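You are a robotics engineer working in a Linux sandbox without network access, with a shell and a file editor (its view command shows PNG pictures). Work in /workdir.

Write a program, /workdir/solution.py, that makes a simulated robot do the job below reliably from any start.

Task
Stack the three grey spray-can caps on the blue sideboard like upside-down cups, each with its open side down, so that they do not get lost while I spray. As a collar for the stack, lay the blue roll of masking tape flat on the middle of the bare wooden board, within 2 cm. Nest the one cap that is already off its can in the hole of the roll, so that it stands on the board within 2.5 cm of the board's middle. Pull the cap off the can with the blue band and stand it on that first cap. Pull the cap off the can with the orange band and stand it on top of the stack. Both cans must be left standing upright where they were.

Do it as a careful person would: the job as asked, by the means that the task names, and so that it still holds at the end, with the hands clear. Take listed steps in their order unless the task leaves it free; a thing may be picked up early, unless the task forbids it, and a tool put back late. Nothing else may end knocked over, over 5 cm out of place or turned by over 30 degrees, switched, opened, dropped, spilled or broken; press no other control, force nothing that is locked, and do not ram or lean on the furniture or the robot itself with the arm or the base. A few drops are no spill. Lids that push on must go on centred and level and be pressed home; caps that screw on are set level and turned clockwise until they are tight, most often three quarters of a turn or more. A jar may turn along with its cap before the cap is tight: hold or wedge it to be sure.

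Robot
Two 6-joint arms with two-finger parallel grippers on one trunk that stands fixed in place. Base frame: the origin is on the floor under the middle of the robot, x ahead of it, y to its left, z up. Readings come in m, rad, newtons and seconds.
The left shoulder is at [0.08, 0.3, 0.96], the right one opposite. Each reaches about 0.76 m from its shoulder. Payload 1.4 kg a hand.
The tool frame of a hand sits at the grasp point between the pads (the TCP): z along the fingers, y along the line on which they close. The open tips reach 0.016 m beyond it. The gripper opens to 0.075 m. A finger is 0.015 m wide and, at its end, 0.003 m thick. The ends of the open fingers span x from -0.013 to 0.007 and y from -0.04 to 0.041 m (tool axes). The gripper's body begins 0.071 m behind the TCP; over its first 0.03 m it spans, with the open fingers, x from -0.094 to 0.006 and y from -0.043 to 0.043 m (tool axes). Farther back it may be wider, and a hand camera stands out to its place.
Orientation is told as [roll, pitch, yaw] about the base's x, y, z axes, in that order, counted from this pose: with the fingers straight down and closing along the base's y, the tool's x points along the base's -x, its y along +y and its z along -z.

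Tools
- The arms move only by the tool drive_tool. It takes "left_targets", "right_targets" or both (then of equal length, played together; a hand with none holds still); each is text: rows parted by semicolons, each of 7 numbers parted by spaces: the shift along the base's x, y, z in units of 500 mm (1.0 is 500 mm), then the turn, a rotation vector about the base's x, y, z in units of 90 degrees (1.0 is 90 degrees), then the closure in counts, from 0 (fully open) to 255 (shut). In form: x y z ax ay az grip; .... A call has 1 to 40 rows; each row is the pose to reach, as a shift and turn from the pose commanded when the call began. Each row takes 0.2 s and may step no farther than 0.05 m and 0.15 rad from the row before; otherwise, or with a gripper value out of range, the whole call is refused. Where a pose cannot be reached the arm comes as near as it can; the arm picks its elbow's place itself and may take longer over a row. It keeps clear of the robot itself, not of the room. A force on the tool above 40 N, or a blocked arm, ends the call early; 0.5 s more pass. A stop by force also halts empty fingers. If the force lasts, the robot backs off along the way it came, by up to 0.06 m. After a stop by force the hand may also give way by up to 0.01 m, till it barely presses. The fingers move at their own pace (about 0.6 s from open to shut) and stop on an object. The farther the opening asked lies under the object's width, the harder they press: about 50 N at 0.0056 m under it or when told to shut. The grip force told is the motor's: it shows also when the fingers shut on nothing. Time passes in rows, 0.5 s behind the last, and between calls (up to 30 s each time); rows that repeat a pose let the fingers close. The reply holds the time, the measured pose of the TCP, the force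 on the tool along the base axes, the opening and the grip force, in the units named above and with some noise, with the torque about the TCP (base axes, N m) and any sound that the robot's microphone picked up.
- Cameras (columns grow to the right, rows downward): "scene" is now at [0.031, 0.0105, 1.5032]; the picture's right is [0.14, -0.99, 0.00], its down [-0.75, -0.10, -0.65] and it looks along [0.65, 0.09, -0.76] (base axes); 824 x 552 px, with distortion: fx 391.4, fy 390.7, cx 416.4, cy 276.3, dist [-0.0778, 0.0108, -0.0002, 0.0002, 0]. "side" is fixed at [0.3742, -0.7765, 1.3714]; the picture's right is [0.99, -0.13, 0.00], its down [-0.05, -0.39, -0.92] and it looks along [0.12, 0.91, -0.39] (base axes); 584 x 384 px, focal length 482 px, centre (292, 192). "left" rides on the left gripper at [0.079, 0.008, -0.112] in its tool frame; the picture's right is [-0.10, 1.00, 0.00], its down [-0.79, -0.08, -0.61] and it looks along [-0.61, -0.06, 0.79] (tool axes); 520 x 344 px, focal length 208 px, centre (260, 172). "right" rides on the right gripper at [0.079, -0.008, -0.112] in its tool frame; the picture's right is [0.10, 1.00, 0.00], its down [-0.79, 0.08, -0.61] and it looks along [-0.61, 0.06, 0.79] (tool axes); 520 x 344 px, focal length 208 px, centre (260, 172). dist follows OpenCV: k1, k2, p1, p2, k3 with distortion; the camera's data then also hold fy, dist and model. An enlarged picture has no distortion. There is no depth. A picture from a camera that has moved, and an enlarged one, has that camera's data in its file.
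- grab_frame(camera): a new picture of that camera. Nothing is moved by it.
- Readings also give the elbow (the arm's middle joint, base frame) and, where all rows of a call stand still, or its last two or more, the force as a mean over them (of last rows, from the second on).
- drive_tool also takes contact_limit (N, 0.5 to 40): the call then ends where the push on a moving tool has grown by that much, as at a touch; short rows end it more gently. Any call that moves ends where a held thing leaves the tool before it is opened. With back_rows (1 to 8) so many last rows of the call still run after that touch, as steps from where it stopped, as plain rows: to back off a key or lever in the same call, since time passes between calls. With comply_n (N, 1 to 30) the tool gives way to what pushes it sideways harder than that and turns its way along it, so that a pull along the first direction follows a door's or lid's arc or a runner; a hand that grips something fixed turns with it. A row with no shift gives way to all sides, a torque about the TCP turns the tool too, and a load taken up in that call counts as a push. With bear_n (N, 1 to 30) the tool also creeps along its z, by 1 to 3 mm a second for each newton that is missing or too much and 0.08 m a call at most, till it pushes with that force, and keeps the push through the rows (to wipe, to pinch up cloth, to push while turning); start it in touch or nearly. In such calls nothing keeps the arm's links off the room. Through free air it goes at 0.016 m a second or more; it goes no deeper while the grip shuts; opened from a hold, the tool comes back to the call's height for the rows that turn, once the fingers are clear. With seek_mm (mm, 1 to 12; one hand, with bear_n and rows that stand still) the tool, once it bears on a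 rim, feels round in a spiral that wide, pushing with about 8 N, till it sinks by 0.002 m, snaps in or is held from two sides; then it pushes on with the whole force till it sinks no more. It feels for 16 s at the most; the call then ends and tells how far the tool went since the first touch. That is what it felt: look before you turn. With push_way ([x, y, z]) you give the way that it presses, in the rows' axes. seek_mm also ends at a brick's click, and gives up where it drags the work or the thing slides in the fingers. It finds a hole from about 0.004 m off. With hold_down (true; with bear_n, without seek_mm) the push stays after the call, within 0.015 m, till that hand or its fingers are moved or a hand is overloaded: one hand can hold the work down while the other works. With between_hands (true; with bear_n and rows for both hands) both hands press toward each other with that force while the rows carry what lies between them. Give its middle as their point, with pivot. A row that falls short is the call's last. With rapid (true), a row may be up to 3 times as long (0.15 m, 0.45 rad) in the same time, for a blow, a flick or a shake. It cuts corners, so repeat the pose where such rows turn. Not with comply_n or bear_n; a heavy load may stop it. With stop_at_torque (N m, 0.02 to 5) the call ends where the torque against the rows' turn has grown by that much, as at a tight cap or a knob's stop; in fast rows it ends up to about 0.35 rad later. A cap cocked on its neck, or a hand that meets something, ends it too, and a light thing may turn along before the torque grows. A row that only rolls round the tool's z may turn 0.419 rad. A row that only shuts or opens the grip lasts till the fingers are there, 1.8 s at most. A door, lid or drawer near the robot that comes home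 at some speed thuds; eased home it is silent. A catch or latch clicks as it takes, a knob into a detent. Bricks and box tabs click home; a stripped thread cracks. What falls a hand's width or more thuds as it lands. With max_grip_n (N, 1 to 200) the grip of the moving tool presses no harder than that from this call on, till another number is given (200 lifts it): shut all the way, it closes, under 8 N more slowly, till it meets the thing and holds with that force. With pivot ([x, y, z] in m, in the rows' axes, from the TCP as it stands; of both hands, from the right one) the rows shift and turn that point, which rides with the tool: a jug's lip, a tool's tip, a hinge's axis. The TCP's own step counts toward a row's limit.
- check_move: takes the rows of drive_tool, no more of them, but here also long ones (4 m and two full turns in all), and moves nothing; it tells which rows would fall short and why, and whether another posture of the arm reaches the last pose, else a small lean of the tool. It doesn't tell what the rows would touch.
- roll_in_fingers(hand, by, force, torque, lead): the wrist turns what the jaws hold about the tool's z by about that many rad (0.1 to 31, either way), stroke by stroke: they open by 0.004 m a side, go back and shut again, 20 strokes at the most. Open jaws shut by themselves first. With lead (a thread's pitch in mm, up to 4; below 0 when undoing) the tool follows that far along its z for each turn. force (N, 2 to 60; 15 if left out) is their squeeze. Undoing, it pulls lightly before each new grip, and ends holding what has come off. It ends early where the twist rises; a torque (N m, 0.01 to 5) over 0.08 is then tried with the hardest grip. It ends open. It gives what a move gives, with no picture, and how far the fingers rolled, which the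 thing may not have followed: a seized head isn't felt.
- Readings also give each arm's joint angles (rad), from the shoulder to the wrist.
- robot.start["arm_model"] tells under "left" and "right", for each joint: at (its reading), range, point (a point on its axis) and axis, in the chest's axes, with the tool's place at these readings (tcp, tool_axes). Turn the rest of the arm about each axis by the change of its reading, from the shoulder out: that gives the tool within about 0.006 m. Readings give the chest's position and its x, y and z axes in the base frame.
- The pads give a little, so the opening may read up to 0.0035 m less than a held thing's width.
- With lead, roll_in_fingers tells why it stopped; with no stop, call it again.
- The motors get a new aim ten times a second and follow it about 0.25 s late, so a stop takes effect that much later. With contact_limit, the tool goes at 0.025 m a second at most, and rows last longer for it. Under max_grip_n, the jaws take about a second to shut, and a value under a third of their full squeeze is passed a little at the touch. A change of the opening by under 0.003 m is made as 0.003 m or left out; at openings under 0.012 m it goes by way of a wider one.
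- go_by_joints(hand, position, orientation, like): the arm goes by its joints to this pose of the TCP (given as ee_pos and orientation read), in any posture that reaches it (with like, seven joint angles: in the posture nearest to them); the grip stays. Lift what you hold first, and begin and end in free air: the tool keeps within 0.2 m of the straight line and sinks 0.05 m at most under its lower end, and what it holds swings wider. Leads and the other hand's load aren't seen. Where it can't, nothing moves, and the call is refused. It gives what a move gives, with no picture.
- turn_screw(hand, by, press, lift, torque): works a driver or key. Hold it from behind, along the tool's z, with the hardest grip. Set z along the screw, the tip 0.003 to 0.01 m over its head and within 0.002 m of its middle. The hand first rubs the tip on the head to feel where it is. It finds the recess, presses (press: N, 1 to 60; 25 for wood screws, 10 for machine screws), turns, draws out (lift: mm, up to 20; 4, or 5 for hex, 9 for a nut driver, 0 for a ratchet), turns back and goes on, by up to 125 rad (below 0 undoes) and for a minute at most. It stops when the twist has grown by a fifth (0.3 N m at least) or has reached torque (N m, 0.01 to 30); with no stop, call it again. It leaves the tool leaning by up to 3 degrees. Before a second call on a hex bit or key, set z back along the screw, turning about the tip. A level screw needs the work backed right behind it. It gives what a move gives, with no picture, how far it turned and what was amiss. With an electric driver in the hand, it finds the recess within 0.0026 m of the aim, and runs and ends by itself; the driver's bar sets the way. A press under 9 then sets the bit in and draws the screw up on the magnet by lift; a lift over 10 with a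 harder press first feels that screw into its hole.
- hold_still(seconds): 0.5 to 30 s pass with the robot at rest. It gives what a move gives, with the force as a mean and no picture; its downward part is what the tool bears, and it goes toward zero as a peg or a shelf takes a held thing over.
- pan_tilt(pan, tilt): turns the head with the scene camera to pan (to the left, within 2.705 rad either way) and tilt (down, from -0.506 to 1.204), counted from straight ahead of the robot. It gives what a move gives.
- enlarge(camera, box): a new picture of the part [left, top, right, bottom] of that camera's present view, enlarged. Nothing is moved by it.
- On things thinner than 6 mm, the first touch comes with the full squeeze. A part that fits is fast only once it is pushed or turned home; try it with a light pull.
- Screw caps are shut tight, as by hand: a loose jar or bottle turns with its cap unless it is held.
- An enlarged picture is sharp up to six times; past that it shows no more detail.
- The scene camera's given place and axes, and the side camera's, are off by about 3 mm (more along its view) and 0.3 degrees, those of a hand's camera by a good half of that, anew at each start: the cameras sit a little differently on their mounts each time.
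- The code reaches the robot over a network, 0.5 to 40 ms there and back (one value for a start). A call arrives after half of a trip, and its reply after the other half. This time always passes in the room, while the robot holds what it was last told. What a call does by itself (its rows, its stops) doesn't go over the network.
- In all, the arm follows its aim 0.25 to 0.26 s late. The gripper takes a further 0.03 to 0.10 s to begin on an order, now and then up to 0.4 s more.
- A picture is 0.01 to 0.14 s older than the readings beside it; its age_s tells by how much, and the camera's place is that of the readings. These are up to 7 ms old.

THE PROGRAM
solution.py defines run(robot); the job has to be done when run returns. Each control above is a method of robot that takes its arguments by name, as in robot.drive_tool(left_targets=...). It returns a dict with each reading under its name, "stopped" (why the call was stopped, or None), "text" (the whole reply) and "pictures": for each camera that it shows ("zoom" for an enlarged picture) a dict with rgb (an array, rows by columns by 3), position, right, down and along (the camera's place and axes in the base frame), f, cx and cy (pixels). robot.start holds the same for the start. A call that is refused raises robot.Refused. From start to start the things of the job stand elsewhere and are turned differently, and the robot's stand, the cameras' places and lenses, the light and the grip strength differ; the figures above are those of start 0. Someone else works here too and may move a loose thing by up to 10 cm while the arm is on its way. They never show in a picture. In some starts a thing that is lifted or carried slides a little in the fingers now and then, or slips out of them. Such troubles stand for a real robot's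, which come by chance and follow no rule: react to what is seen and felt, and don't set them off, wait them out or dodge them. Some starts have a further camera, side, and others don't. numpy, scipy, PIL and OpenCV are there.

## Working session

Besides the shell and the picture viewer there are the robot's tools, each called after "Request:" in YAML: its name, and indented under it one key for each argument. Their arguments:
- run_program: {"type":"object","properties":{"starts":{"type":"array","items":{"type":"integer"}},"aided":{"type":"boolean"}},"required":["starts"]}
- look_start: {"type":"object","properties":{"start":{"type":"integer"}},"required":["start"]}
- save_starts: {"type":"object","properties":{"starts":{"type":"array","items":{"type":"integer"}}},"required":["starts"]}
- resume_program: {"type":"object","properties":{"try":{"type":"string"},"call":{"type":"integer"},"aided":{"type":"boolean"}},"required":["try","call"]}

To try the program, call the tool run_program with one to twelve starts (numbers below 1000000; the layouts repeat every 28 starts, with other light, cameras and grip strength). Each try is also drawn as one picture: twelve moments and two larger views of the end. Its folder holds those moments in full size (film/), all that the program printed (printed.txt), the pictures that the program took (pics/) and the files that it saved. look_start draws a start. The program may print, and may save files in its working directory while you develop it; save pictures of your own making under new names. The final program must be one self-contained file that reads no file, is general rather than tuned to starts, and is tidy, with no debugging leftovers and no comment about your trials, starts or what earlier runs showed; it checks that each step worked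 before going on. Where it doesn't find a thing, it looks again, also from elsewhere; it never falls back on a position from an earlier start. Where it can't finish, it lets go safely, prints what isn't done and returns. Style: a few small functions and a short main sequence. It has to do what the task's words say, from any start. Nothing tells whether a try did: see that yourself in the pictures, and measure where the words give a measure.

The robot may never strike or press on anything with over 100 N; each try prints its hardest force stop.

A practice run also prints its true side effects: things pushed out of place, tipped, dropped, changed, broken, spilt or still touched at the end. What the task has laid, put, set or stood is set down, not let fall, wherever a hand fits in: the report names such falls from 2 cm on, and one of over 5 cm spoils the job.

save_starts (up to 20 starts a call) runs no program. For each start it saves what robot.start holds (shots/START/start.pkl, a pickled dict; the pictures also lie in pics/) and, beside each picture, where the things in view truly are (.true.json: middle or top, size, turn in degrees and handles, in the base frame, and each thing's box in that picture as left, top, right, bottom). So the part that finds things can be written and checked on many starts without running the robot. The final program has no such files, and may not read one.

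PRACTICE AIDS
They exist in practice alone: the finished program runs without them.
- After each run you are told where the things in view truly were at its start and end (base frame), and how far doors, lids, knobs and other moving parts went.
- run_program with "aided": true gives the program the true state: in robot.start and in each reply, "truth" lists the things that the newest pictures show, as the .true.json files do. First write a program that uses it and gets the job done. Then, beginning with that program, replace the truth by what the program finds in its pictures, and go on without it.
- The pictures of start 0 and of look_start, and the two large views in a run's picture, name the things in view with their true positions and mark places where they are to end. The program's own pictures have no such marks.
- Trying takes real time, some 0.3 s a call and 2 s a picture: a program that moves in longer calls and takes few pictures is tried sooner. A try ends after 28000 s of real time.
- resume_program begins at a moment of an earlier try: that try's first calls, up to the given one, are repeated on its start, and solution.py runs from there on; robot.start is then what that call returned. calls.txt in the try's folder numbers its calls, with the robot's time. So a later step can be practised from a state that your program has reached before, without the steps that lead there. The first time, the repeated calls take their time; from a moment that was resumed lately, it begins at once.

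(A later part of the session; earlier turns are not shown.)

Request:
run_program:
  starts: [2,3,6,10,21,22]
  aided: true

```text
start 2: the program ran to its end; ended at 735 s after 542 calls; force stops 0; side effects: none; picture: runs/066_start2/film.png
truly, at the start (base frame, m): masking tape middle [0.393, 0.141, 0.812], turned -116.0 degrees; bare sample board middle [0.625, -0.028, 0.809], turned -175.0 degrees; lid middle [0.456, -0.03, 0.826], turned 90.0 degrees; spray can middle [0.542, 0.22, 0.889], turned 155.0 degrees; lid middle [0.542, 0.22, 0.973], turned 155.0 degrees; spray can middle [0.402, -0.178, 0.889], turned 166.0 degrees; lid middle [0.402, -0.178, 0.973], turned 166.0 degrees; dial middle [0.466, 0.45, 0.848], turned to 0.0 degrees (shut 0.0, open 355.0); kitchen timer middle [0.466, 0.45, 0.817], turned 90.0 degrees; hand vacuum power button middle [0.506, -0.442, 0.952], slid to -0.0 (shut 0.0, open 0.002); hand vacuum middle [0.52, -0.521, 0.876], turned 100.0 degrees; kitchen scale middle [0.656, 0.4, 0.809], turned 90.0 degrees; top sideboard drawer middle [0.474, -0.15, 0.63], slid to 0.0 (shut 0.0, open 0.308); kitchen scale tare button middle [0.742, 0.455, 0.819], slid to -0.0 (shut 0.0, open 0.002)
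truly, at the end (base frame, m): masking tape middle [0.63, -0.025, 0.83], turned -119.0 degrees; bare sample board middle [0.625, -0.028, 0.809], turned -175.0 degrees; lid middle [0.629, -0.024, 0.844], turned 122.0 degrees; spray can middle [0.541, 0.218, 0.889], turned 155.0 degrees; lid middle [0.63, -0.022, 0.895], turned 40.0 degrees; spray can middle [0.405, -0.172, 0.889], turned 169.0 degrees; lid middle [0.629, -0.024, 0.947], turned -26.0 degrees; hand vacuum power button middle [0.506, -0.442, 0.952], slid to -0.0 (shut 0.0, open 0.002); dial middle [0.466, 0.45, 0.848], turned to 0.0 degrees (shut 0.0, open 355.0); kitchen timer middle [0.466, 0.45, 0.817], turned 90.0 degrees; hand vacuum middle [0.52, -0.521, 0.876], turned 100.0 degrees; kitchen scale middle [0.656, 0.4, 0.809], turned 90.0 degrees
truly, parts that move: dial turns from 0 (shut) to 355 (open) degrees: 0 at the start, 0 to 0 on the way, 0 at the end; hand vacuum power button slides from 0 (shut) to 2 (open) mm: -0 at the start, -0 to -0 on the way, -0 at the end; top sideboard drawer slides from 0 (shut) to 308 (open) mm: 0 at the start, 0 to 0 on the way, 0 at the end; kitchen scale tare button slides from 0 (shut) to 2 (open) mm: -0 at the start, -0 to -0 on the way, -0 at the end; left sideboard door turns from 0 (shut) to 108 (open) degrees: 0 at the start, 0 to 0 on the way, 0 at the end
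#120 Now hidden [ 0.511 -0.229  0.8  ]
#132 Setback: a cap was not found.
#542 The caps are stacked in the roll and both cans are in their places.

start 3: the program ran to its end; ended at 722 s after 590 calls; force stops 0; side effects: none; picture: runs/066_start3/film.png
truly, at the start (base frame, m): masking tape middle [0.446, 0.001, 0.812], turned -87.0 degrees; bare sample board middle [0.645, 0.033, 0.809], turned 106.0 degrees; lid middle [0.46, -0.126, 0.826], turned 90.0 degrees; spray can middle [0.449, 0.131, 0.889], turned 142.0 degrees; lid middle [0.449, 0.131, 0.973], turned 142.0 degrees; spray can middle [0.511, -0.205, 0.889], turned 91.0 degrees; lid middle [0.511, -0.205, 0.973], turned 91.0 degrees; dial middle [0.47, 0.354, 0.848], turned to 0.0 degrees (shut 0.0, open 355.0); kitchen timer middle [0.47, 0.354, 0.817], turned 90.0 degrees; hand vacuum power button middle [0.556, -0.442, 0.952], slid to -0.0 (shut 0.0, open 0.002); hand vacuum middle [0.57, -0.521, 0.876], turned 100.0 degrees; kitchen scale middle [0.66, 0.304, 0.809], turned 90.0 degrees; top sideboard drawer middle [0.524, -0.15, 0.63], slid to 0.0 (shut 0.0, open 0.308); kitchen scale tare button middle [0.746, 0.359, 0.819], slid to -0.0 (shut 0.0, open 0.002)
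truly, at the end (base frame, m): masking tape middle [0.643, 0.037, 0.83], turned -79.0 degrees; bare sample board middle [0.645, 0.033, 0.809], turned 106.0 degrees; lid middle [0.642, 0.036, 0.844], turned 105.0 degrees; spray can middle [0.434, 0.135, 0.889], turned 145.0 degrees; lid middle [0.641, 0.034, 0.895], turned -16.0 degrees; spray can middle [0.51, -0.201, 0.889], turned 91.0 degrees; lid middle [0.645, 0.033, 0.947], turned -77.0 degrees; hand vacuum power button middle [0.556, -0.442, 0.952], slid to -0.0 (shut 0.0, open 0.002); dial middle [0.47, 0.354, 0.848], turned to 0.0 degrees (shut 0.0, open 355.0); kitchen timer middle [0.47, 0.354, 0.817], turned 90.0 degrees; hand vacuum middle [0.57, -0.521, 0.876], turned 100.0 degrees
truly, parts that move: dial turns from 0 (shut) to 355 (open) degrees: 0 at the start, 0 to 0 on the way, 0 at the end; hand vacuum power button slides from 0 (shut) to 2 (open) mm: -0 at the start, -0 to -0 on the way, -0 at the end; top sideboard drawer slides from 0 (shut) to 308 (open) mm: 0 at the start, 0 to 0 on the way, 0 at the end; kitchen scale tare button slides from 0 (shut) to 2 (open) mm: -0 at the start, -0 to -0 on the way, -0 at the end; middle sideboard drawer slides from 0 (shut) to 308 (open) mm: 0 at the start, 0 to 0 on the way, 0 at the end
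#156 Now hidden [0.557 0.164 0.8  ]
#168 Setback: a cap was not found.
#590 The caps are stacked in the roll and both cans are in their places.

start 6: the program ran to its end; ended at 1074 s after 640 calls; force stops 0; side effects: none; picture: runs/066_start6/film.png
truly, at the start (base frame, m): masking tape middle [0.423, 0.005, 0.812], turned 85.0 degrees; bare sample board middle [0.691, 0.03, 0.809], turned -8.0 degrees; lid middle [0.46, -0.102, 0.826], turned 90.0 degrees; spray can middle [0.445, 0.166, 0.889], turned 90.0 degrees; lid middle [0.445, 0.166, 0.973], turned 90.0 degrees; spray can middle [0.495, -0.202, 0.889], turned -88.0 degrees; lid middle [0.495, -0.202, 0.973], turned -88.0 degrees; dial middle [0.47, 0.378, 0.848], turned to 0.0 degrees (shut 0.0, open 355.0); kitchen timer middle [0.47, 0.378, 0.817], turned 90.0 degrees; hand vacuum middle [0.57, -0.521, 0.876], turned 100.0 degrees; kitchen scale middle [0.66, 0.328, 0.809], turned 90.0 degrees; top sideboard drawer middle [0.524, -0.15, 0.63], slid to 0.0 (shut 0.0, open 0.308); kitchen scale tare button middle [0.746, 0.383, 0.819], slid to -0.0 (shut 0.0, open 0.002)
truly, at the end (base frame, m): masking tape middle [0.687, 0.029, 0.83], turned 91.0 degrees; bare sample board middle [0.691, 0.03, 0.809], turned -8.0 degrees; lid middle [0.687, 0.028, 0.844], turned 76.0 degrees; spray can middle [0.445, 0.171, 0.889], turned 90.0 degrees; lid middle [0.686, 0.027, 0.895], turned 6.0 degrees; spray can middle [0.495, -0.182, 0.889], turned -37.0 degrees; lid middle [0.516, -0.176, 0.971], turned -43.0 degrees; hand vacuum power button middle [0.556, -0.442, 0.952], slid to -0.0 (shut 0.0, open 0.002); dial middle [0.47, 0.38, 0.848], turned to 0.1 degrees (shut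 0.0, open 355.0); kitchen timer middle [0.47, 0.38, 0.817], turned 87.0 degrees; hand vacuum middle [0.57, -0.521, 0.876], turned 100.0 degrees
truly, parts that move: dial turns from 0 (shut) to 355 (open) degrees: 0 at the start, 0 to 0.1 on the way, 0.1 at the end; top sideboard drawer slides from 0 (shut) to 308 (open) mm: 0 at the start, 0 to 0 on the way, 0 at the end; kitchen scale tare button slides from 0 (shut) to 2 (open) mm: -0 at the start, -0 to -0 on the way, -0 at the end; hand vacuum power button slides from 0 (shut) to 2 (open) mm: -0 at the start, -0 to -0 on the way, -0 at the end
#114 Now hidden [0.538 0.204 0.8  ]
#126 Setback: a cap was not found.
#454 STOP stopped in row 7 (left hand): the held thing left the tool; the commanded pose is now the measured one
#455 Setback: the left hand has lost what it held.
#528 Setback: a cap was not found.
#542 Setback: nothing is hidden behind the cans.
#556 Setback: nothing is hidden behind the cans.
#570 Setback: nothing is hidden behind the cans.
#584 Setback: nothing is hidden behind the cans.
#598 Setback: nothing is hidden behind the cans.
#612 Setback: nothing is hidden behind the cans.
#626 Setback: nothing is hidden behind the cans.
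#640 Setback: nothing is hidden behind the cans.
#640 The job is not done: a cap was not found, and the stack has 2 of its three caps.

start 10: the program ran to its end; ended at 840 s after 578 calls; force stops 0; side effects: none; picture: runs/066_start10/film.png
truly, at the start (base frame, m): masking tape middle [0.475, 0.014, 0.812], turned -90.0 degrees; bare sample board middle [0.699, -0.035, 0.809], turned 73.0 degrees; lid middle [0.46, -0.093, 0.826], turned 90.0 degrees; spray can middle [0.417, 0.182, 0.889], turned 137.0 degrees; lid middle [0.417, 0.182, 0.973], turned 137.0 degrees; spray can middle [0.412, -0.185, 0.889], turned 65.0 degrees; lid middle [0.412, -0.185, 0.973], turned 65.0 degrees; dial middle [0.47, 0.387, 0.848], turned to 0.0 degrees (shut 0.0, open 355.0); kitchen timer middle [0.47, 0.387, 0.817], turned 90.0 degrees; kitchen scale middle [0.66, 0.337, 0.809], turned 90.0 degrees; top sideboard drawer middle [0.524, -0.25, 0.63], slid to 0.0 (shut 0.0, open 0.308); hand vacuum middle [0.57, -0.621, 0.876], turned 100.0 degrees; kitchen scale tare button middle [0.746, 0.392, 0.819], slid to -0.0 (shut 0.0, open 0.002)
truly, at the end (base frame, m): masking tape middle [0.695, -0.029, 0.83], turned -83.0 degrees; bare sample board middle [0.699, -0.035, 0.809], turned 72.0 degrees; lid middle [0.695, -0.03, 0.844], turned 75.0 degrees; spray can middle [0.418, 0.186, 0.889], turned 139.0 degrees; lid middle [0.696, -0.03, 0.895], turned 44.0 degrees; spray can middle [0.408, -0.188, 0.889], turned 63.0 degrees; lid middle [0.695, -0.029, 0.947], turned 156.0 degrees; dial middle [0.47, 0.387, 0.848], turned to 0.0 degrees (shut 0.0, open 355.0); hand vacuum power button middle [0.556, -0.542, 0.952], slid to -0.0 (shut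 0.0, open 0.002); kitchen timer middle [0.47, 0.387, 0.817], turned 90.0 degrees; hand vacuum middle [0.57, -0.621, 0.876], turned 100.0 degrees
truly, parts that move: dial turns from 0 (shut) to 355 (open) degrees: 0 at the start, 0 to 0 on the way, 0 at the end; top sideboard drawer slides from 0 (shut) to 308 (open) mm: 0 at the start, 0 to 0 on the way, 0 at the end; kitchen scale tare button slides from 0 (shut) to 2 (open) mm: -0 at the start, -0 to -0 on the way, -0 at the end; hand vacuum power button slides from 0 (shut) to 2 (open) mm: -0 at the start, -0 to -0 on the way, -0 at the end; left sideboard door turns from 0 (shut) to 108 (open) degrees: 0 at the start, 0 to 0 on the way, 0 at the end
#175 Now hidden [0.53 0.23 0.8 ]
#187 Setback: a cap was not found.
#578 The caps are stacked in the roll and both cans are in their places.

start 21: the program ran to its end; ended at 796 s after 585 calls; force stops 0; side effects: none; picture: runs/066_start21/film.png
truly, at the start (base frame, m): masking tape middle [0.411, 0.204, 0.812], turned -15.0 degrees; bare sample board middle [0.648, 0.063, 0.809], turned -108.0 degrees; lid middle [0.41, 0.01, 0.826], turned 90.0 degrees; spray can middle [0.543, 0.246, 0.889], turned 112.0 degrees; lid middle [0.543, 0.246, 0.973], turned 112.0 degrees; spray can middle [0.429, -0.082, 0.889], turned -104.0 degrees; lid middle [0.429, -0.082, 0.973], turned -104.0 degrees; dial middle [0.42, 0.49, 0.848], turned to 0.0 degrees (shut 0.0, open 355.0); kitchen timer middle [0.42, 0.49, 0.817], turned 90.0 degrees; kitchen scale middle [0.61, 0.44, 0.809], turned 90.0 degrees; hand vacuum middle [0.52, -0.521, 0.876], turned 100.0 degrees; top sideboard drawer middle [0.474, -0.15, 0.63], slid to 0.0 (shut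 0.0, open 0.308)
truly, at the end (base frame, m): masking tape middle [0.652, 0.061, 0.83], turned -30.0 degrees; bare sample board middle [0.648, 0.063, 0.809], turned -108.0 degrees; lid middle [0.654, 0.061, 0.844], turned 73.0 degrees; spray can middle [0.543, 0.247, 0.889], turned 112.0 degrees; lid middle [0.652, 0.059, 0.895], turned 1.0 degrees; spray can middle [0.431, -0.093, 0.889], turned -102.0 degrees; lid middle [0.652, 0.059, 0.947], turned -11.0 degrees; hand vacuum power button middle [0.506, -0.442, 0.952], slid to -0.0 (shut 0.0, open 0.002); dial middle [0.42, 0.49, 0.848], turned to 0.0 degrees (shut 0.0, open 355.0); kitchen timer middle [0.42, 0.49, 0.817], turned 90.0 degrees; hand vacuum middle [0.52, -0.521, 0.876], turned 100.0 degrees; kitchen scale middle [0.61, 0.44, 0.809], turned 90.0 degrees
truly, parts that move: dial turns from 0 (shut) to 355 (open) degrees: 0 at the start, 0 to 0 on the way, 0 at the end; top sideboard drawer slides from 0 (shut) to 308 (open) mm: 0 at the start, 0 to 0 on the way, 0 at the end; hand vacuum power button slides from 0 (shut) to 2 (open) mm: -0 at the start, -0 to -0 on the way, -0 at the end; kitchen scale tare button slides from 0 (shut) to 2 (open) mm: -0 at the start, -0 to -0 on the way, -0 at the end; left sideboard door turns from 0 (shut) to 108 (open) degrees: 0 at the start, 0 to 0 on the way, 0 at the end
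#129 Now hidden [ 0.542 -0.108  0.8  ]
#141 Setback: a cap was not found.
#585 The caps are stacked in the roll and both cans are in their places.

start 22: the program ran to its end; ended at 707 s after 548 calls; force stops 0; side effects: none; picture: runs/066_start22/film.png
truly, at the start (base frame, m): masking tape middle [0.429, -0.029, 0.812], turned 173.0 degrees; bare sample board middle [0.627, -0.102, 0.809], turned 112.0 degrees; lid middle [0.41, -0.15, 0.826], turned 90.0 degrees; spray can middle [0.431, 0.089, 0.889], turned 95.0 degrees; lid middle [0.431, 0.089, 0.973], turned 95.0 degrees; spray can middle [0.425, -0.238, 0.889], turned 4.0 degrees; lid middle [0.425, -0.238, 0.973], turned 4.0 degrees; dial middle [0.42, 0.33, 0.848], turned to 0.0 degrees (shut 0.0, open 355.0); kitchen timer middle [0.42, 0.33, 0.817], turned 90.0 degrees; hand vacuum middle [0.52, -0.521, 0.876], turned 100.0 degrees; kitchen scale middle [0.61, 0.28, 0.809], turned 90.0 degrees; kitchen scale tare button middle [0.696, 0.335, 0.819], slid to -0.0 (shut 0.0, open 0.002); top sideboard drawer middle [0.474, -0.15, 0.63], slid to 0.0 (shut 0.0, open 0.308)
truly, at the end (base frame, m): masking tape middle [0.631, -0.102, 0.83], turned 144.0 degrees; bare sample board middle [0.627, -0.102, 0.809], turned 112.0 degrees; lid middle [0.629, -0.1, 0.844], turned 84.0 degrees; spray can middle [0.429, 0.091, 0.889], turned 95.0 degrees; lid middle [0.629, -0.1, 0.895], turned -35.0 degrees; spray can middle [0.423, -0.239, 0.889], turned 5.0 degrees; lid middle [0.63, -0.1, 0.947], turned 88.0 degrees; hand vacuum power button middle [0.506, -0.442, 0.952], slid to -0.0 (shut 0.0, open 0.002); dial middle [0.42, 0.33, 0.848], turned to 0.0 degrees (shut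 0.0, open 355.0); hand vacuum middle [0.52, -0.521, 0.876], turned 100.0 degrees; kitchen timer middle [0.42, 0.33, 0.817], turned 90.0 degrees; kitchen scale middle [0.61, 0.28, 0.809], turned 90.0 degrees
truly, parts that move: dial turns from 0 (shut) to 355 (open) degrees: 0 at the start, 0 to 0 on the way, 0 at the end; kitchen scale tare button slides from 0 (shut) to 2 (open) mm: -0 at the start, -0 to -0 on the way, -0 at the end; top sideboard drawer slides from 0 (shut) to 308 (open) mm: 0 at the start, 0 to 0 on the way, 0 at the end; hand vacuum power button slides from 0 (shut) to 2 (open) mm: -0 at the start, -0 to -0 on the way, -0 at the end; middle sideboard drawer slides from 0 (shut) to 308 (open) mm: 0 at the start, 0 to 0 on the way, 0 at the end
#140 Now hidden [0.544 0.114 0.8  ]
#152 Setback: a cap was not found.
#548 The caps are stacked in the roll and both cans are in their places.
```

```bash
cd /workdir && ls && wc -l parts/*.py && cmp good_051.py runs/051_start586/solution.py && echo same && ls runs | tail -20
```

```text
__pycache__
build.sh
camerr.pkl
ctl.py
dev.py
dev2.py
e1.py
e2.py
e3.py
e4.py
ed.py
ends.py
geo0.py
good_034.py
good_037.py
good_042.py
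good_043.py
good_051.py
harness.py
kin.py
lg.sh
lib_truth.py
mont.py
parts
parts_v1
parts_v2
parts_v3
parts_v4
parts_v5
parts_v6
parts_v7
parts_v8
parts_v9_handfit
pics
runs
shots
solution.py
start0
stub_cal.py
stub_data.py
stub_hide.py
stub_hide2.py
stub_look.py
stub_main.py
stub_mess.py
stub_peek.py
stub_peek2.py
stub_seat.py
stub_slip.py
stub_tip.py
stub_toss.py
t1.py
t10.py
t11.py
t12.py
t12b.py
t13.py
t14.py
t15.py
t16.py
t17.py
t18.py
t19.py
t2.py
t20.py
t21.py
t22.py
t23.py
t24.py
t25.py
t26.py
t27.py
t28.py
t29.py
t3.py
t30.py
t31.py
t32.py
t33.py
t34.py
t35.py
t36.py
t37.py
t38.py
t4.py
t40.py
t41.py
t42.py
t43.py
t44.py
t45.py
t46.py
t5.py
t6.py
t7.py
t8.py
t9.py
tossview.py
vis0.py
   99 parts/a_geo.py
  240 parts/b_vision.py
  272 parts/c_survey.py
  294 parts/d_arm.py
  127 parts/e_plan.py
  514 parts/f_job.py
 1546 total
same
064_start21
064_start22
064_start25
064_start3
064_start6
064_start8
065_start10
065_start2
065_start21
065_start22
065_start25
065_start3
065_start6
065_start8
066_start10
066_start2
066_start21
066_start22
066_start3
066_start6
```

```bash
cd /workdir && cat lg.sh && cat build.sh && cat parts/f_job.py
```

```text
#!/bin/bash
# lg.sh run from to [grep -v pattern]
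awk -v a=$2 -v b=$3 '{n=substr($1,2)+0} n>=a && n<=b' runs/$1/log.txt | grep -v TRUTH | grep -vE "${4:-zzzz}" | cut -c1-${5:-170}
#!/bin/bash
cd /workdir
python3 - <<'PY'
import glob
head='"""Stacks three spray-can caps in a roll of tape on the wooden board, with two soft arms guided by their cameras."""\n'
open('solution.py','w').write(head+'\n'.join(open(f).read().rstrip('\n')+'\n' for f in sorted(glob.glob('parts/*.py'))))
PY
python3 -c "import solution" && wc -l solution.py && awk 'length>120' solution.py | wc -l

# ---------------------------------------------------------------- handling things

TAPE_GRIPS = [Grip(0.023, (30, 70), 45, [(0.015, 0.055), (0, 0.026)], aside=way * 0.047, force=30, width=0.042,
                   holds=(0.012, 0.03)) for way in (1, -1)]
LOOSE_GRIP = Grip(0.045, (46, 66), 56, [(0.06, 0.04), (0.03, 0.012)], back=0.003, force=15)
TUMBLED_GRIP = Grip(0.04, (50, 62), 58, LOOSE_GRIP.stages, back=0.004, force=15)
TIPPED_GRIP = Grip(0.03, (-40, -20), -32, [(-0.04, 0.1)])
PULL_GRIP = Grip(0.036, (44, 76), 54, [(0.07, 0.015), (0.035, 0.003)], back=0.003)
CAN_GRIP = Grip(0.11, (82, 88), 86, [(0.075, 0.02), (0.04, 0.005)], shut=0.058, holds=(0.061, 0.07))
HOVER = Grip(0.13, (40, 60), 50, [], back=0.06)


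def park_pose(arm):
    place = np.array([0.3, 0.42 * arm.side, 1.08])
    return Pose(place, tool_axes(heading(arm, place), 1.05))


def unfold(arms):
    """Lifts both hands from between the things and takes them out of the head camera's way."""
    drive({arm: arm.rows_to([Pose([*arm.pose.p[:2], 1.07], tool_axes(0, 0.6)), park_pose(arm)], 0.025) for arm in arms})
    for arm in arms:
        arm.calibrate()


def park(arm):
    if norm(arm.pose.p - park_pose(arm).p) > 0.05:
        travel(arm, park_pose(arm))


def take_bearings(arms, world):
    """Learns the offsets of the joints from looks at the roll and the board in several postures."""
    tape, board = world.tape, world.board
    for arm in arms:
        arm.forget()
        for shape, thing, lean in [(TAPE, tape, 0), (TAPE, tape, -0.8), (TAPE, tape, 0.6), (BOARD, board, 0)]:
            facing = heading(arm, thing.p) + lean * arm.side
            cost, (tool,) = agree_on(Site(arm, HOVER, thing.p, world.posts(), facing=facing, leeway=20 if lean else 40))
            if cost < 0.8 or not arm.offsets.any():
                travel(arm, tool)
                arm.learn(shape, thing)
        park(arm)
    world.survey()
    if world.lost or max(norm(world.tape.p - tape.p), norm(world.board.p - board.p)) > 0.008:
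        raise Trouble("the roll or the board has moved meanwhile")
    world.has_bearings = True


def approach(arm, tool, shape, thing):
    """Goes to a pose short of a thing and sees from there where it truly is."""
    travel(arm, tool)
    if arm.held:
        arm.check_hold()
    arm.sight(shape, thing, 0.025)


def shut_on(arm, shape, thing, grip, tool):
    """Steers the fingers round a thing by the hand's camera and shuts them."""
    arm.width = grip.width
    approach(arm, backed(tool, *grip.stages[0]), shape, thing)
    arm.way = grip
    for stage in [*grip.stages[1:], (0, 0)]:
        for _ in range(3):
            arm.settle(backed(tool, *stage), 0.0015)
            if (grip is CAN_GRIP and not any(stage)) or arm.sight(shape, thing) < 0.002:
                break
    arm.grip(grip.shut, grip.force)
    if not grip.holds[0] < arm.opening < grip.holds[1]:
        raise Trouble("the fingers did not shut on the thing")


def lift(arm, height):
    goal = arm.pose + height * UP
    for _ in range(8):
        if arm.miss(goal)[0][2] > 0.005:
            arm.shift(*arm.miss(goal))


def take(arm, shape, thing, grip, tool):
    """Picks up a cap or the roll."""
    shut_on(arm, shape, thing, grip, tool)
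    arm.held, arm.held_at = shape, arm.pose.inverse() * thing
    arm.check_hold()
    arm.world.remove(thing)
    lift(arm, 0.035)
    arm.check_hold()


def righting(arm, tool):
    """The turn from a tool pose that makes the held thing upright."""
    return rotvec(swing(tool.R @ arm.held_at.R[:, 2], UP))


def tool_for(arm, foot, tool, most=0.15, lean=0):
    """The pose near the given one in which the held thing stands at a place, righted by a limited turn."""
    R = turn(-lean * tool.R[:, 1]) @ turn(clipped(righting(arm, tool), most)) @ tool.R
    load = Pose(R=R) * arm.held_at
    return Pose(foot - flat(load.p) - arm.held.bottom(load) * UP, R)


def aim(arm, foot, tool):
    """The pose in which the held thing stands at a place: upright or, where reach is short, leaning back a little."""
    if norm(righting(arm, tool)) > 0.2:
        raise Trouble(f"the thing has turned in the {arm.name} hand")
    slack = arm.balls(tool_for(arm, foot, tool))[2]
    return tool_for(arm, foot, tool, lean=0 if arm.held in CANS else np.clip(4 * (0.025 - slack), 0, 0.09))


def let_go(arm):
    """Opens the fingers and draws them back the way they came."""
    grip, arm.held, arm.way = arm.way, None, None
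    arm.grip(grip.width)
    raised = arm.reading + 0.008 * UP
    drive({arm: arm.rows_to([raised, backed(raised, *grip.stages[0])], 0.008)})


def free_spots(world, posts, radius):
    """Places on the open middle of the sideboard, where both hands can work."""
    spots = lattice(ALONG_TOP, [0.04, 0.2], [0.04, 0.04]) + [max(world.front, 0.4) + 0.04, 0, TABLE]
    gaps = gap_to_posts(spots[:, None], radius, posts)
    return spots[gaps >= min(0.03, gaps.max())]


def plan_aside(arm, shape, grip, tilt, posts):
    """Cost, spot and tool pose for setting down a thing that is held at a tilt, where it can well be taken again."""
    def plan(spot, way):
        site = Site(arm, grip, spot, posts, **way)
        costs = site.costs + 8 * abs(grip.tilts - tilt)
        if shape is LYING:
            again = Site(arm.other, TUMBLED_GRIP, spot, posts, **way).costs.min()
        else:
            again = sum(Site(one, LOOSE_GRIP, spot, posts).costs.min() for one in (arm, arm.other))
        return costs.min() + again + abs(spot[1]), spot, site.pose(costs.argmin())

    across = [dict(facing=yaw, leeway=0) for yaw in arm.side * np.radians([60, 75, 90])]
    return cheapest(plan(spot, way) for spot in free_spots(arm.world, posts, shape.radius)
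                    for way in (across if grip is TIPPED_GRIP else [{}]))


def put_aside(arm):
    """Sets the held cap or roll down on a free spot."""
    tilt = level_numbers(tool_for(arm, UP, arm.pose, np.pi))[4]
    _, spot, tool = plan_aside(arm, arm.held, arm.way, tilt, arm.world.posts())
    travel(arm, tool_for(arm, spot + 0.035 * UP, tool, 0.06), 0.02)
    with suppress(Trouble):
        arm.check_hold()
    arm.touch_down(tool_for(arm, spot, tool, 0.06))
    if arm.held in CAPS:
        arm.world.loose[Pose(spot)] = arm.held
    else:
        arm.world.tape = Pose(spot)
    let_go(arm)


# ---------------------------------------------------------------- the cans

def can_site(arm, foot, posts, **how):
    return Site(arm, CAN_GRIP, foot, posts, CAN.post(foot), **how)


def burden(arm, *places):
    """The cost of bearing a can as far out as these places; it counts for more after a setback."""
    reach = max(norm(flat(place - shoulder_axis(arm.side))) for place in places)
    return 7 * (1 + arm.world.attempt) * reach + 60 * max(reach - 0.57, 0)


def take_can(arm, name, tool):
    can = arm.world.cans[name]
    shut_on(arm, CAN_TOP if arm.world.capped[name] else BARE_TOP, can, CAN_GRIP, tool)
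    arm.held, arm.held_at = arm.world.can_shape(name), arm.pose.inverse() * can
    arm.world.homes.setdefault(name, can)


def stand_can(arm):
    """Stands the held can where it is."""
    arm.touch_down(tool_for(arm, arm.world.ground((arm.pose * arm.held_at).p), arm.pose, 0))


def carry_can(arm, name, foot, tool):
    """Carries the held can low over the top, stands it at a place and keeps it in the fingers."""
    def check_height(most):
        if (arm.pose * arm.held_at).p[2] > TABLE + most:
            raise Trouble("the can has slid in the fingers")

    del arm.world.cans[name]
    try:
        lift(arm, 0.022)
        check_height(0.045)
        arm.follow(route(arm, aim(arm, foot + 0.026 * UP, tool)), 0.015)
        arm.touch_down(aim(arm, foot, tool))
        check_height(0.018)
    finally:
        arm.world.cans[name] = Pose(flat((arm.pose * arm.held_at).p) + TABLE * UP)


def move_can(arms, world, name, place):
    can = world.cans[name]
    posts = world.posts(without=[can])
    plans = {arm: agree_on(can_site(arm, can.p, posts), can_site(arm, place.p, posts)) for arm in arms}
    arm = min(arms, key=lambda arm: plans[arm][0] + burden(arm, can.p, place.p))
    pick, put = plans[arm][1]
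    take_can(arm, name, pick)
    carry_can(arm, name, place.p, put)
    let_go(arm)


def arm_balls(arm, tools):
    return [np.concatenate(part) for part in zip(*(arm.balls(tool)[:2] for tool in tools))]


def stand_aside(arm, name, tools):
    """Stands a can, for a while, clear of the arm in these poses and of the head's sight, rather at a side."""
    world, arms, can = arm.world, (arm, arm.other), arm.world.cans[name]
    posts, balls = world.posts(without=[can]), arm_balls(arm, tools)
    sights = np.vstack([np.linspace(thing.p, world.view.camera.p, 30) for thing in [world.board, *world.loose]])

    def cost(spot):
        gaps = [gap_to_posts(*balls, CAN.post(spot)) - 0.03, gap_to_posts(sights, 0.02, CAN.post(spot)),
                gap_to_posts(np.linspace(can.p, spot, 4)[1:], CAP_R, posts)]
        handling = min(can_site(one, spot, posts).costs.min() + burden(one, can.p, spot) for one in arms)
        return sum(map(crowding, gaps)) + handling + 3 * norm(spot - can.p) + (abs(spot[1]) < 0.2)

    spots = lattice(ALONG_TOP, [0.08, 0.2], [0.04, 0.04]) + [world.front + 0.08, can.p[1], TABLE]
    spots = sorted(spots[world.is_bare(spots)], key=cost)
    if len(spots) <= world.attempt // 2:
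        raise Trouble("there is no room to stand a can aside")
    world.lay_bys[name] = Pose(spots[world.attempt // 2])
    move_can(arms, world, name, world.lay_bys[name])


def make_room(arm, tools):
    """Stands a can aside if the arm would brush it in one of these poses; tells whether it did."""
    for name, can in arm.world.cans.items():
        if gap_to_posts(*arm_balls(arm, tools), arm.world.can_shape(name).post(can.p)) < 0.006:
            stand_aside(arm, name, tools)
            return True
    return False


def look_behind_cans(arms, world):
    """Looks with a hand's camera where the head cannot, and stands aside a can that has something behind it."""
    for name in sorted(set(world.cans) - world.searched):
        can = world.cans[name]
        arm, behind = arms[int(can.p[1] < 0)], Pose(can.p + 0.11 * unit(flat(can.p)))
        travel(arm, Pose([0.36, 0.4 * arm.side, 1.06], tool_axes(-0.6 * arm.side, 0.7)))
        view = arm.view()
        park(arm)
        patch = view.project(behind.apply(lattice(ALONG_TOP, [0.025, 0.025], [0.0025, 0.0025])))
        if norm(view.read(view.grain(), patch)).max() > 0.8:
            _, tools = agree_on(Site(arm, LOOSE_GRIP, behind.p, world.posts(without=[can])))
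            world.loose[behind] = CAP
            stand_aside(arm, name, tools)
            return world.searched.add(name)
    raise Trouble("nothing is hidden behind the cans")


# ---------------------------------------------------------------- the roll and the stack

def lay_tape(arms, world):
    tape, goal = world.tape, world.board.p + BOARD_H * UP
    posts = world.posts(without=[tape])
    _, (pick, put), arm, grip = cheapest(
        (*agree_on(Site(arm, grip, tape.p, posts), Site(arm, grip, goal, posts[posts[:, 3] > goal[2]])), arm, grip)
        for arm in arms for grip in TAPE_GRIPS)
    if make_room(arm, [pick, put]):
        return
    goal[0] -= np.clip(0.05 - arm.balls(put)[2], 0, 0.01)
    take(arm, TAPE, tape, grip, pick)
    approach(arm, backed(aim(arm, goal, put), 0.03, 0.04), BOARD, world.board)
    arm.settle(aim(arm, goal + 0.016 * UP, put), 0.003)
    arm.check_hold()
    arm.sight(BOARD, world.board)
    arm.touch_down(aim(arm, goal, put))
    world.tape = Pose(goal)
    let_go(arm)


def stack_site(arm, grip):
    world = arm.world
    foot = world.stack[-1].p + CAP_H * UP if world.stack else world.tape.p
    return Site(arm, grip, foot, world.posts(without=[*world.stack, *world.loose, world.tape]))


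def hover(arm, base, under, put, gap, tolerance):
    """Centres the held cap over its base; from so near, the stack shows too little of itself to tell its lean."""
    foot = under.p + (base.height + gap) * UP
    for _ in range(5):
        arm.settle(aim(arm, foot, put), 0.6 * tolerance)
        arm.check_hold()
        arm.sight(base, under, doubt=FREE if base is TAPE else STEADY)
        if norm(arm.miss(aim(arm, foot, put))[0]) < tolerance:
            return


def is_seated(arm, foot):
    """Whether the held cap is down at a place and upright enough to stay there."""
    cap = arm.pose * arm.held_at
    return norm(flat(cap.p - foot)) < 0.004 and CAP.bottom(cap) - foot[2] < 0.006 and cap.R[2, 2] > np.cos(0.12)


def stack_cap(arm, put):
    """Stands the held cap in the roll or on the top cap, and lets go only when it is seated."""
    world = arm.world
    under = world.stack[-1] if world.stack else world.tape
    base = Shape(CAP.hull, collar=world.tape.p - under.p) if world.stack else TAPE
    rim = under.p + base.height * UP
    foot = rim if world.stack else under.p
    approach(arm, backed(aim(arm, rim, put), 0.075, 0.03), base, under)
    hover(arm, base, under, put, 0.022, 0.006)
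    for _ in range(3):
        hover(arm, base, under, put, 0.012 if world.stack else 0.007, 0.002)
        arm.touch_down(aim(arm, foot, put), seen=True)
        if is_seated(arm, foot):
            world.stack.append(Pose(foot))
            return let_go(arm)
        lift(arm, rim[2] - foot[2] + 0.015)
    raise Trouble("the cap does not sit centred and upright")


def stack_loose_cap(arms, world):
    """Stacks the lightest of the loose caps; their greys darken in the order of the stack."""
    cap = max(world.loose, key=lambda cap: world.view.lightness(cap.apply(ring(0.015, CAP_H, 12))))
    posts = world.posts(without=[cap])
    _, (pick, put), arm = cheapest((*agree_on(Site(arm, LOOSE_GRIP, cap.p, posts), stack_site(arm, LOOSE_GRIP)), arm)
                                   for arm in arms)
    if make_room(arm, [pick, put]):
        return
    take(arm, CAP, cap, LOOSE_GRIP, pick)
    stack_cap(arm, put)


def tip_over(arms, world, cap):
    """Gives a tumbled cap a quarter turn away from the hand; three at the most bring it upright."""
    def plan(arm, quarters, facing=None, leeway=60):
        cost, (pick,) = agree_on(Site(arm, TUMBLED_GRIP, cap.p, posts, facing=facing, leeway=leeway))
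        more, _, put = plan_aside(arm, CAPS[(quarters + 1) % 4], TIPPED_GRIP, level_numbers(pick)[4] - np.pi / 2, posts)
        return cost + 0.1 * more - 1.5 * quarters, arm, quarters, pick, put

    posts, yaw = world.posts(without=[cap]), np.arctan2(cap.R[1, 0], cap.R[0, 0])
    ways = [(3, yaw, 0), (1, yaw + np.pi, 0)] if world.loose[cap] is LYING else [(2,)]
    _, arm, quarters, pick, put = cheapest(plan(arm, *way) for arm in arms for way in ways)
    if make_room(arm, [pick, put, backed(put, *TIPPED_GRIP.stages[0])]):
        return
    cap.R = turn(level_numbers(pick)[3] * UP)
    take(arm, CAPS[quarters], cap, TUMBLED_GRIP, pick)
    arm.held, arm.way = CAPS[(quarters + 1) % 4], TIPPED_GRIP
    arm.held_at = arm.held_at * tipped(quarters) * tipped(quarters + 1).inverse()
    put_aside(arm)


def clear_away(arms, world):
    """Takes the top cap, or else the roll, from where it cannot stay to a free spot."""
    shape, thing, grips = (CAP, world.stack[-1], [LOOSE_GRIP]) if world.stack else (TAPE, world.tape, TAPE_GRIPS)
    posts = world.posts(without=world.stack + [world.tape])
    _, (pick,), arm, grip = cheapest((*agree_on(Site(arm, grip, thing.p, posts, R=thing.R)), arm, grip)
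                                     for arm in arms for grip in grips)
    take(arm, shape, thing, grip, pick)
    put_aside(arm)


# ---------------------------------------------------------------- pulling the caps off

def plan_pull(holder, can, berth):
    """Cost, holder, work spot, the holder's poses at can, spot and berth, and the puller's at cap and stack."""
    puller, posts = holder.other, holder.world.posts(without=[can])
    here, back = (can_site(holder, place.p, posts) for place in (can, berth))
    stack = stack_site(puller, PULL_GRIP)
    detour = 1 + min(stack_site(arm, LOOSE_GRIP).costs.min() for arm in (holder, puller))
    direct = stack.costs.min() < detour
    extra = (0 if direct else detour) + burden(holder, can.p, berth.p)
    least = (here.costs + back.costs).min() + (stack.costs.min() if direct else 0)
    spots, best = free_spots(holder.world, posts, CAP_R), (np.inf,)
    remote = extra + 4 * abs(spots[:, 1]) + norm(spots - can.p)
    for i, yaw in product(remote.argsort(), -holder.side * np.radians([80, 65, 95])):
        there = can_site(holder, spots[i], posts, facing=yaw, leeway=0, stages=[(0, 0.03)])
        cost, holding = agree_on(here, there, back)
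        if remote[i] + max(cost, least) + 0.3 < best[0]:
            cap = Site(puller, PULL_GRIP, spots[i] + CAN_RIM * UP, posts, other=holder.balls(holding[1])[:2],
                       facing=yaw + holder.side * np.pi, leeway=35, stages=[*PULL_GRIP.stages, (0, 0.07)])
            more, (pull, put) = agree_on(cap, stack if direct else cap)
            plan = remote[i] + cost + more, holder, spots[i], *holding, pull, put if direct else None
            best = cheapest([best, plan])
    return best


def pull_apart(holder, puller):
    """Draws the cap up ever harder, at last in tugs, while the other hand keeps the can down; both stay level."""
    starts = {arm: arm.pose for arm in (holder, puller)}
    rests = {arm: arm.command for arm in (holder, puller)}

    def parted():
        return holder.miss(starts[holder])[0][2] - puller.miss(starts[puller])[0][2] > 0.022

    def strained(arm, by):
        miss, twist = arm.miss(starts[arm])
        by = 0.5 * flat(miss) + (by + min(miss[2], 0) * (arm is holder)) * UP
        return [Pose(arm.command.p + by, turn(0.7 * twist) @ arm.command.R)]

    with suppress(Trouble, holder.robot.Refused):
        for _ in range(20):
            if not parted() and norm(puller.command.p - puller.reading.p) < 0.05:
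                drive({holder: strained(holder, -0.0045), puller: strained(puller, 0.007)})
        for more in (0.4, 0.8, 1.2, 1.6, 2.0, 2.4):
            if not parted():
                shares = 1 + more * np.array([0.25, 0.5, 0.75, 1, 1, 0.75, 0.5, 0.25, 0])
                drive({arm: list(arm.reading.toward(arm.command, shares)) for arm in starts})
    done = parted()
    if done:
        rests[puller] = puller.read_as(starts[puller] + max(0.06, puller.pose.p[2] - starts[puller].p[2]) * UP)
    drive({arm: arm.rows_to([rest], 0.015) for arm, rest in rests.items()})
    if not done:
        raise Trouble("the cap does not come off")


def uncap(arms, world, name):
    for other in [other for other, spot in world.lay_bys.items() if abs(spot.p[1]) < 0.2]:
        del world.lay_bys[other]
        if other != name:
            return move_can(arms, world, other, world.homes[other])
    can = world.cans[name]
    berth = world.lay_bys.get(name, world.homes.get(name, can))
    _, holder, spot, pick, hold, back, pull, put = cheapest(plan_pull(arm, can, berth) for arm in arms)
    puller = holder.other
    take_can(holder, name, pick)
    carry_can(holder, name, spot, hold)
    can = world.cans[name]
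    shut_on(puller, CAN_TOP, can, PULL_GRIP, pull + (can.p - spot))
    puller.held_at = puller.pose.inverse() * (can + CAN_RIM * UP)
    pull_apart(holder, puller)
    world.capped[name], holder.held, puller.held = False, BARE_CAN, CAP
    puller.check_hold()
    aside = max(can.p, berth.p, key=lambda place: place[1] * puller.side) + [0, 0.13 * puller.side, 0.26]
    travel(puller, Pose(aside, tool_axes(heading(puller, aside), level_numbers(pull)[4])))
    carry_can(holder, name, berth.p, back)
    let_go(holder)
    park(holder)
    if put is None:
        put_aside(puller)
    else:
        stack_cap(puller, put)


# ---------------------------------------------------------------- the job

def next_step(arms, world):
    """The first part of the job that is not done, and what does it; a can out of its place may hide things."""
    missing = world.lost or (["a cap"] if world.has_bearings and world.lacks_cap() else [])
    stuck, able = missing and world.attempt > 3, world.has_bearings and len(world.cans) == 2
    if stuck or len(world.stack) == 3:
        world.lay_bys.clear()
    for name, home in world.homes.items() if able else []:
        berth = world.lay_bys.get(name, home)
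        free = all(norm(cap.p - berth.p) > 0.08 for cap in world.loose)
        if (stuck or not world.capped[name]) and free and norm(world.cans[name].p - berth.p) > 0.02:
            return f"the can with the {name} band is not back in its place", lambda: move_can(arms, world, name, berth)
    if missing:
        search = (lambda: look_behind_cans(arms, world)) if able and world.attempt else None
        return f"{missing[0]} was not found", search
    if not world.has_bearings:
        return "the hands have not found their bearings", lambda: take_bearings(arms, world)
    if norm(flat(world.tape.p - world.board.p)) > (0.018 if world.stack else 0.014) or is_propped(world.tape):
        step = clear_away if world.stack or is_propped(world.tape) else lay_tape
        return "the roll is not flat on the board's middle", lambda: step(arms, world)
    for cap, shape in world.loose.items():
        if shape is not CAP:
            return "a cap does not stand with its open side down", lambda: tip_over(arms, world, cap)
    if world.loose:
        return "a loose cap is not stacked", lambda: stack_loose_cap(arms, world)
    for name in ("blue", "orange"):
        if world.capped[name]:
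            return f"the can with the {name} band still has its cap", lambda: uncap(arms, world, name)
    return None, None


def free_hands(arms):
    """Puts down whatever the hands still hold and takes them clear."""
    for arm in arms:
        if arm.way and (not arm.held or arm.opening < arm.way.holds[0]):
            let_go(arm)
    for arm in arms:
        if arm.held in CANS:
            stand_can(arm)
            let_go(arm)
    for arm in sorted(arms, key=lambda arm: arm.held is not None):
        if arm.held:
            arm.shift(0.03 * UP)
            put_aside(arm)
        park(arm)


def run(robot):
    world = World(robot)
    arms = left, right = Arm(robot, world, "left"), Arm(robot, world, "right")
    left.other, right.other = right, left
    wanting = "the things were not found"
    for _ in range(40):
        try:
            free_hands(arms) if world.board else unfold(arms)
            world.survey()
            wanting, step = next_step(arms, world)
            if wanting is None:
                return print("The caps are stacked in the roll and both cans are in their places.")
            if step is None:
                raise Trouble(wanting)
            step()
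            world.attempt = 0
        except (Trouble, robot.Refused) as trouble:
            print(f"Setback: {trouble}.")
            world.attempt += 1
            if world.attempt > 8:
                break
    with suppress(Trouble, robot.Refused):
        free_hands(arms)
    print(f"The job is not done: {wanting}, and the stack has {len(world.stack)} of its three caps.")
```

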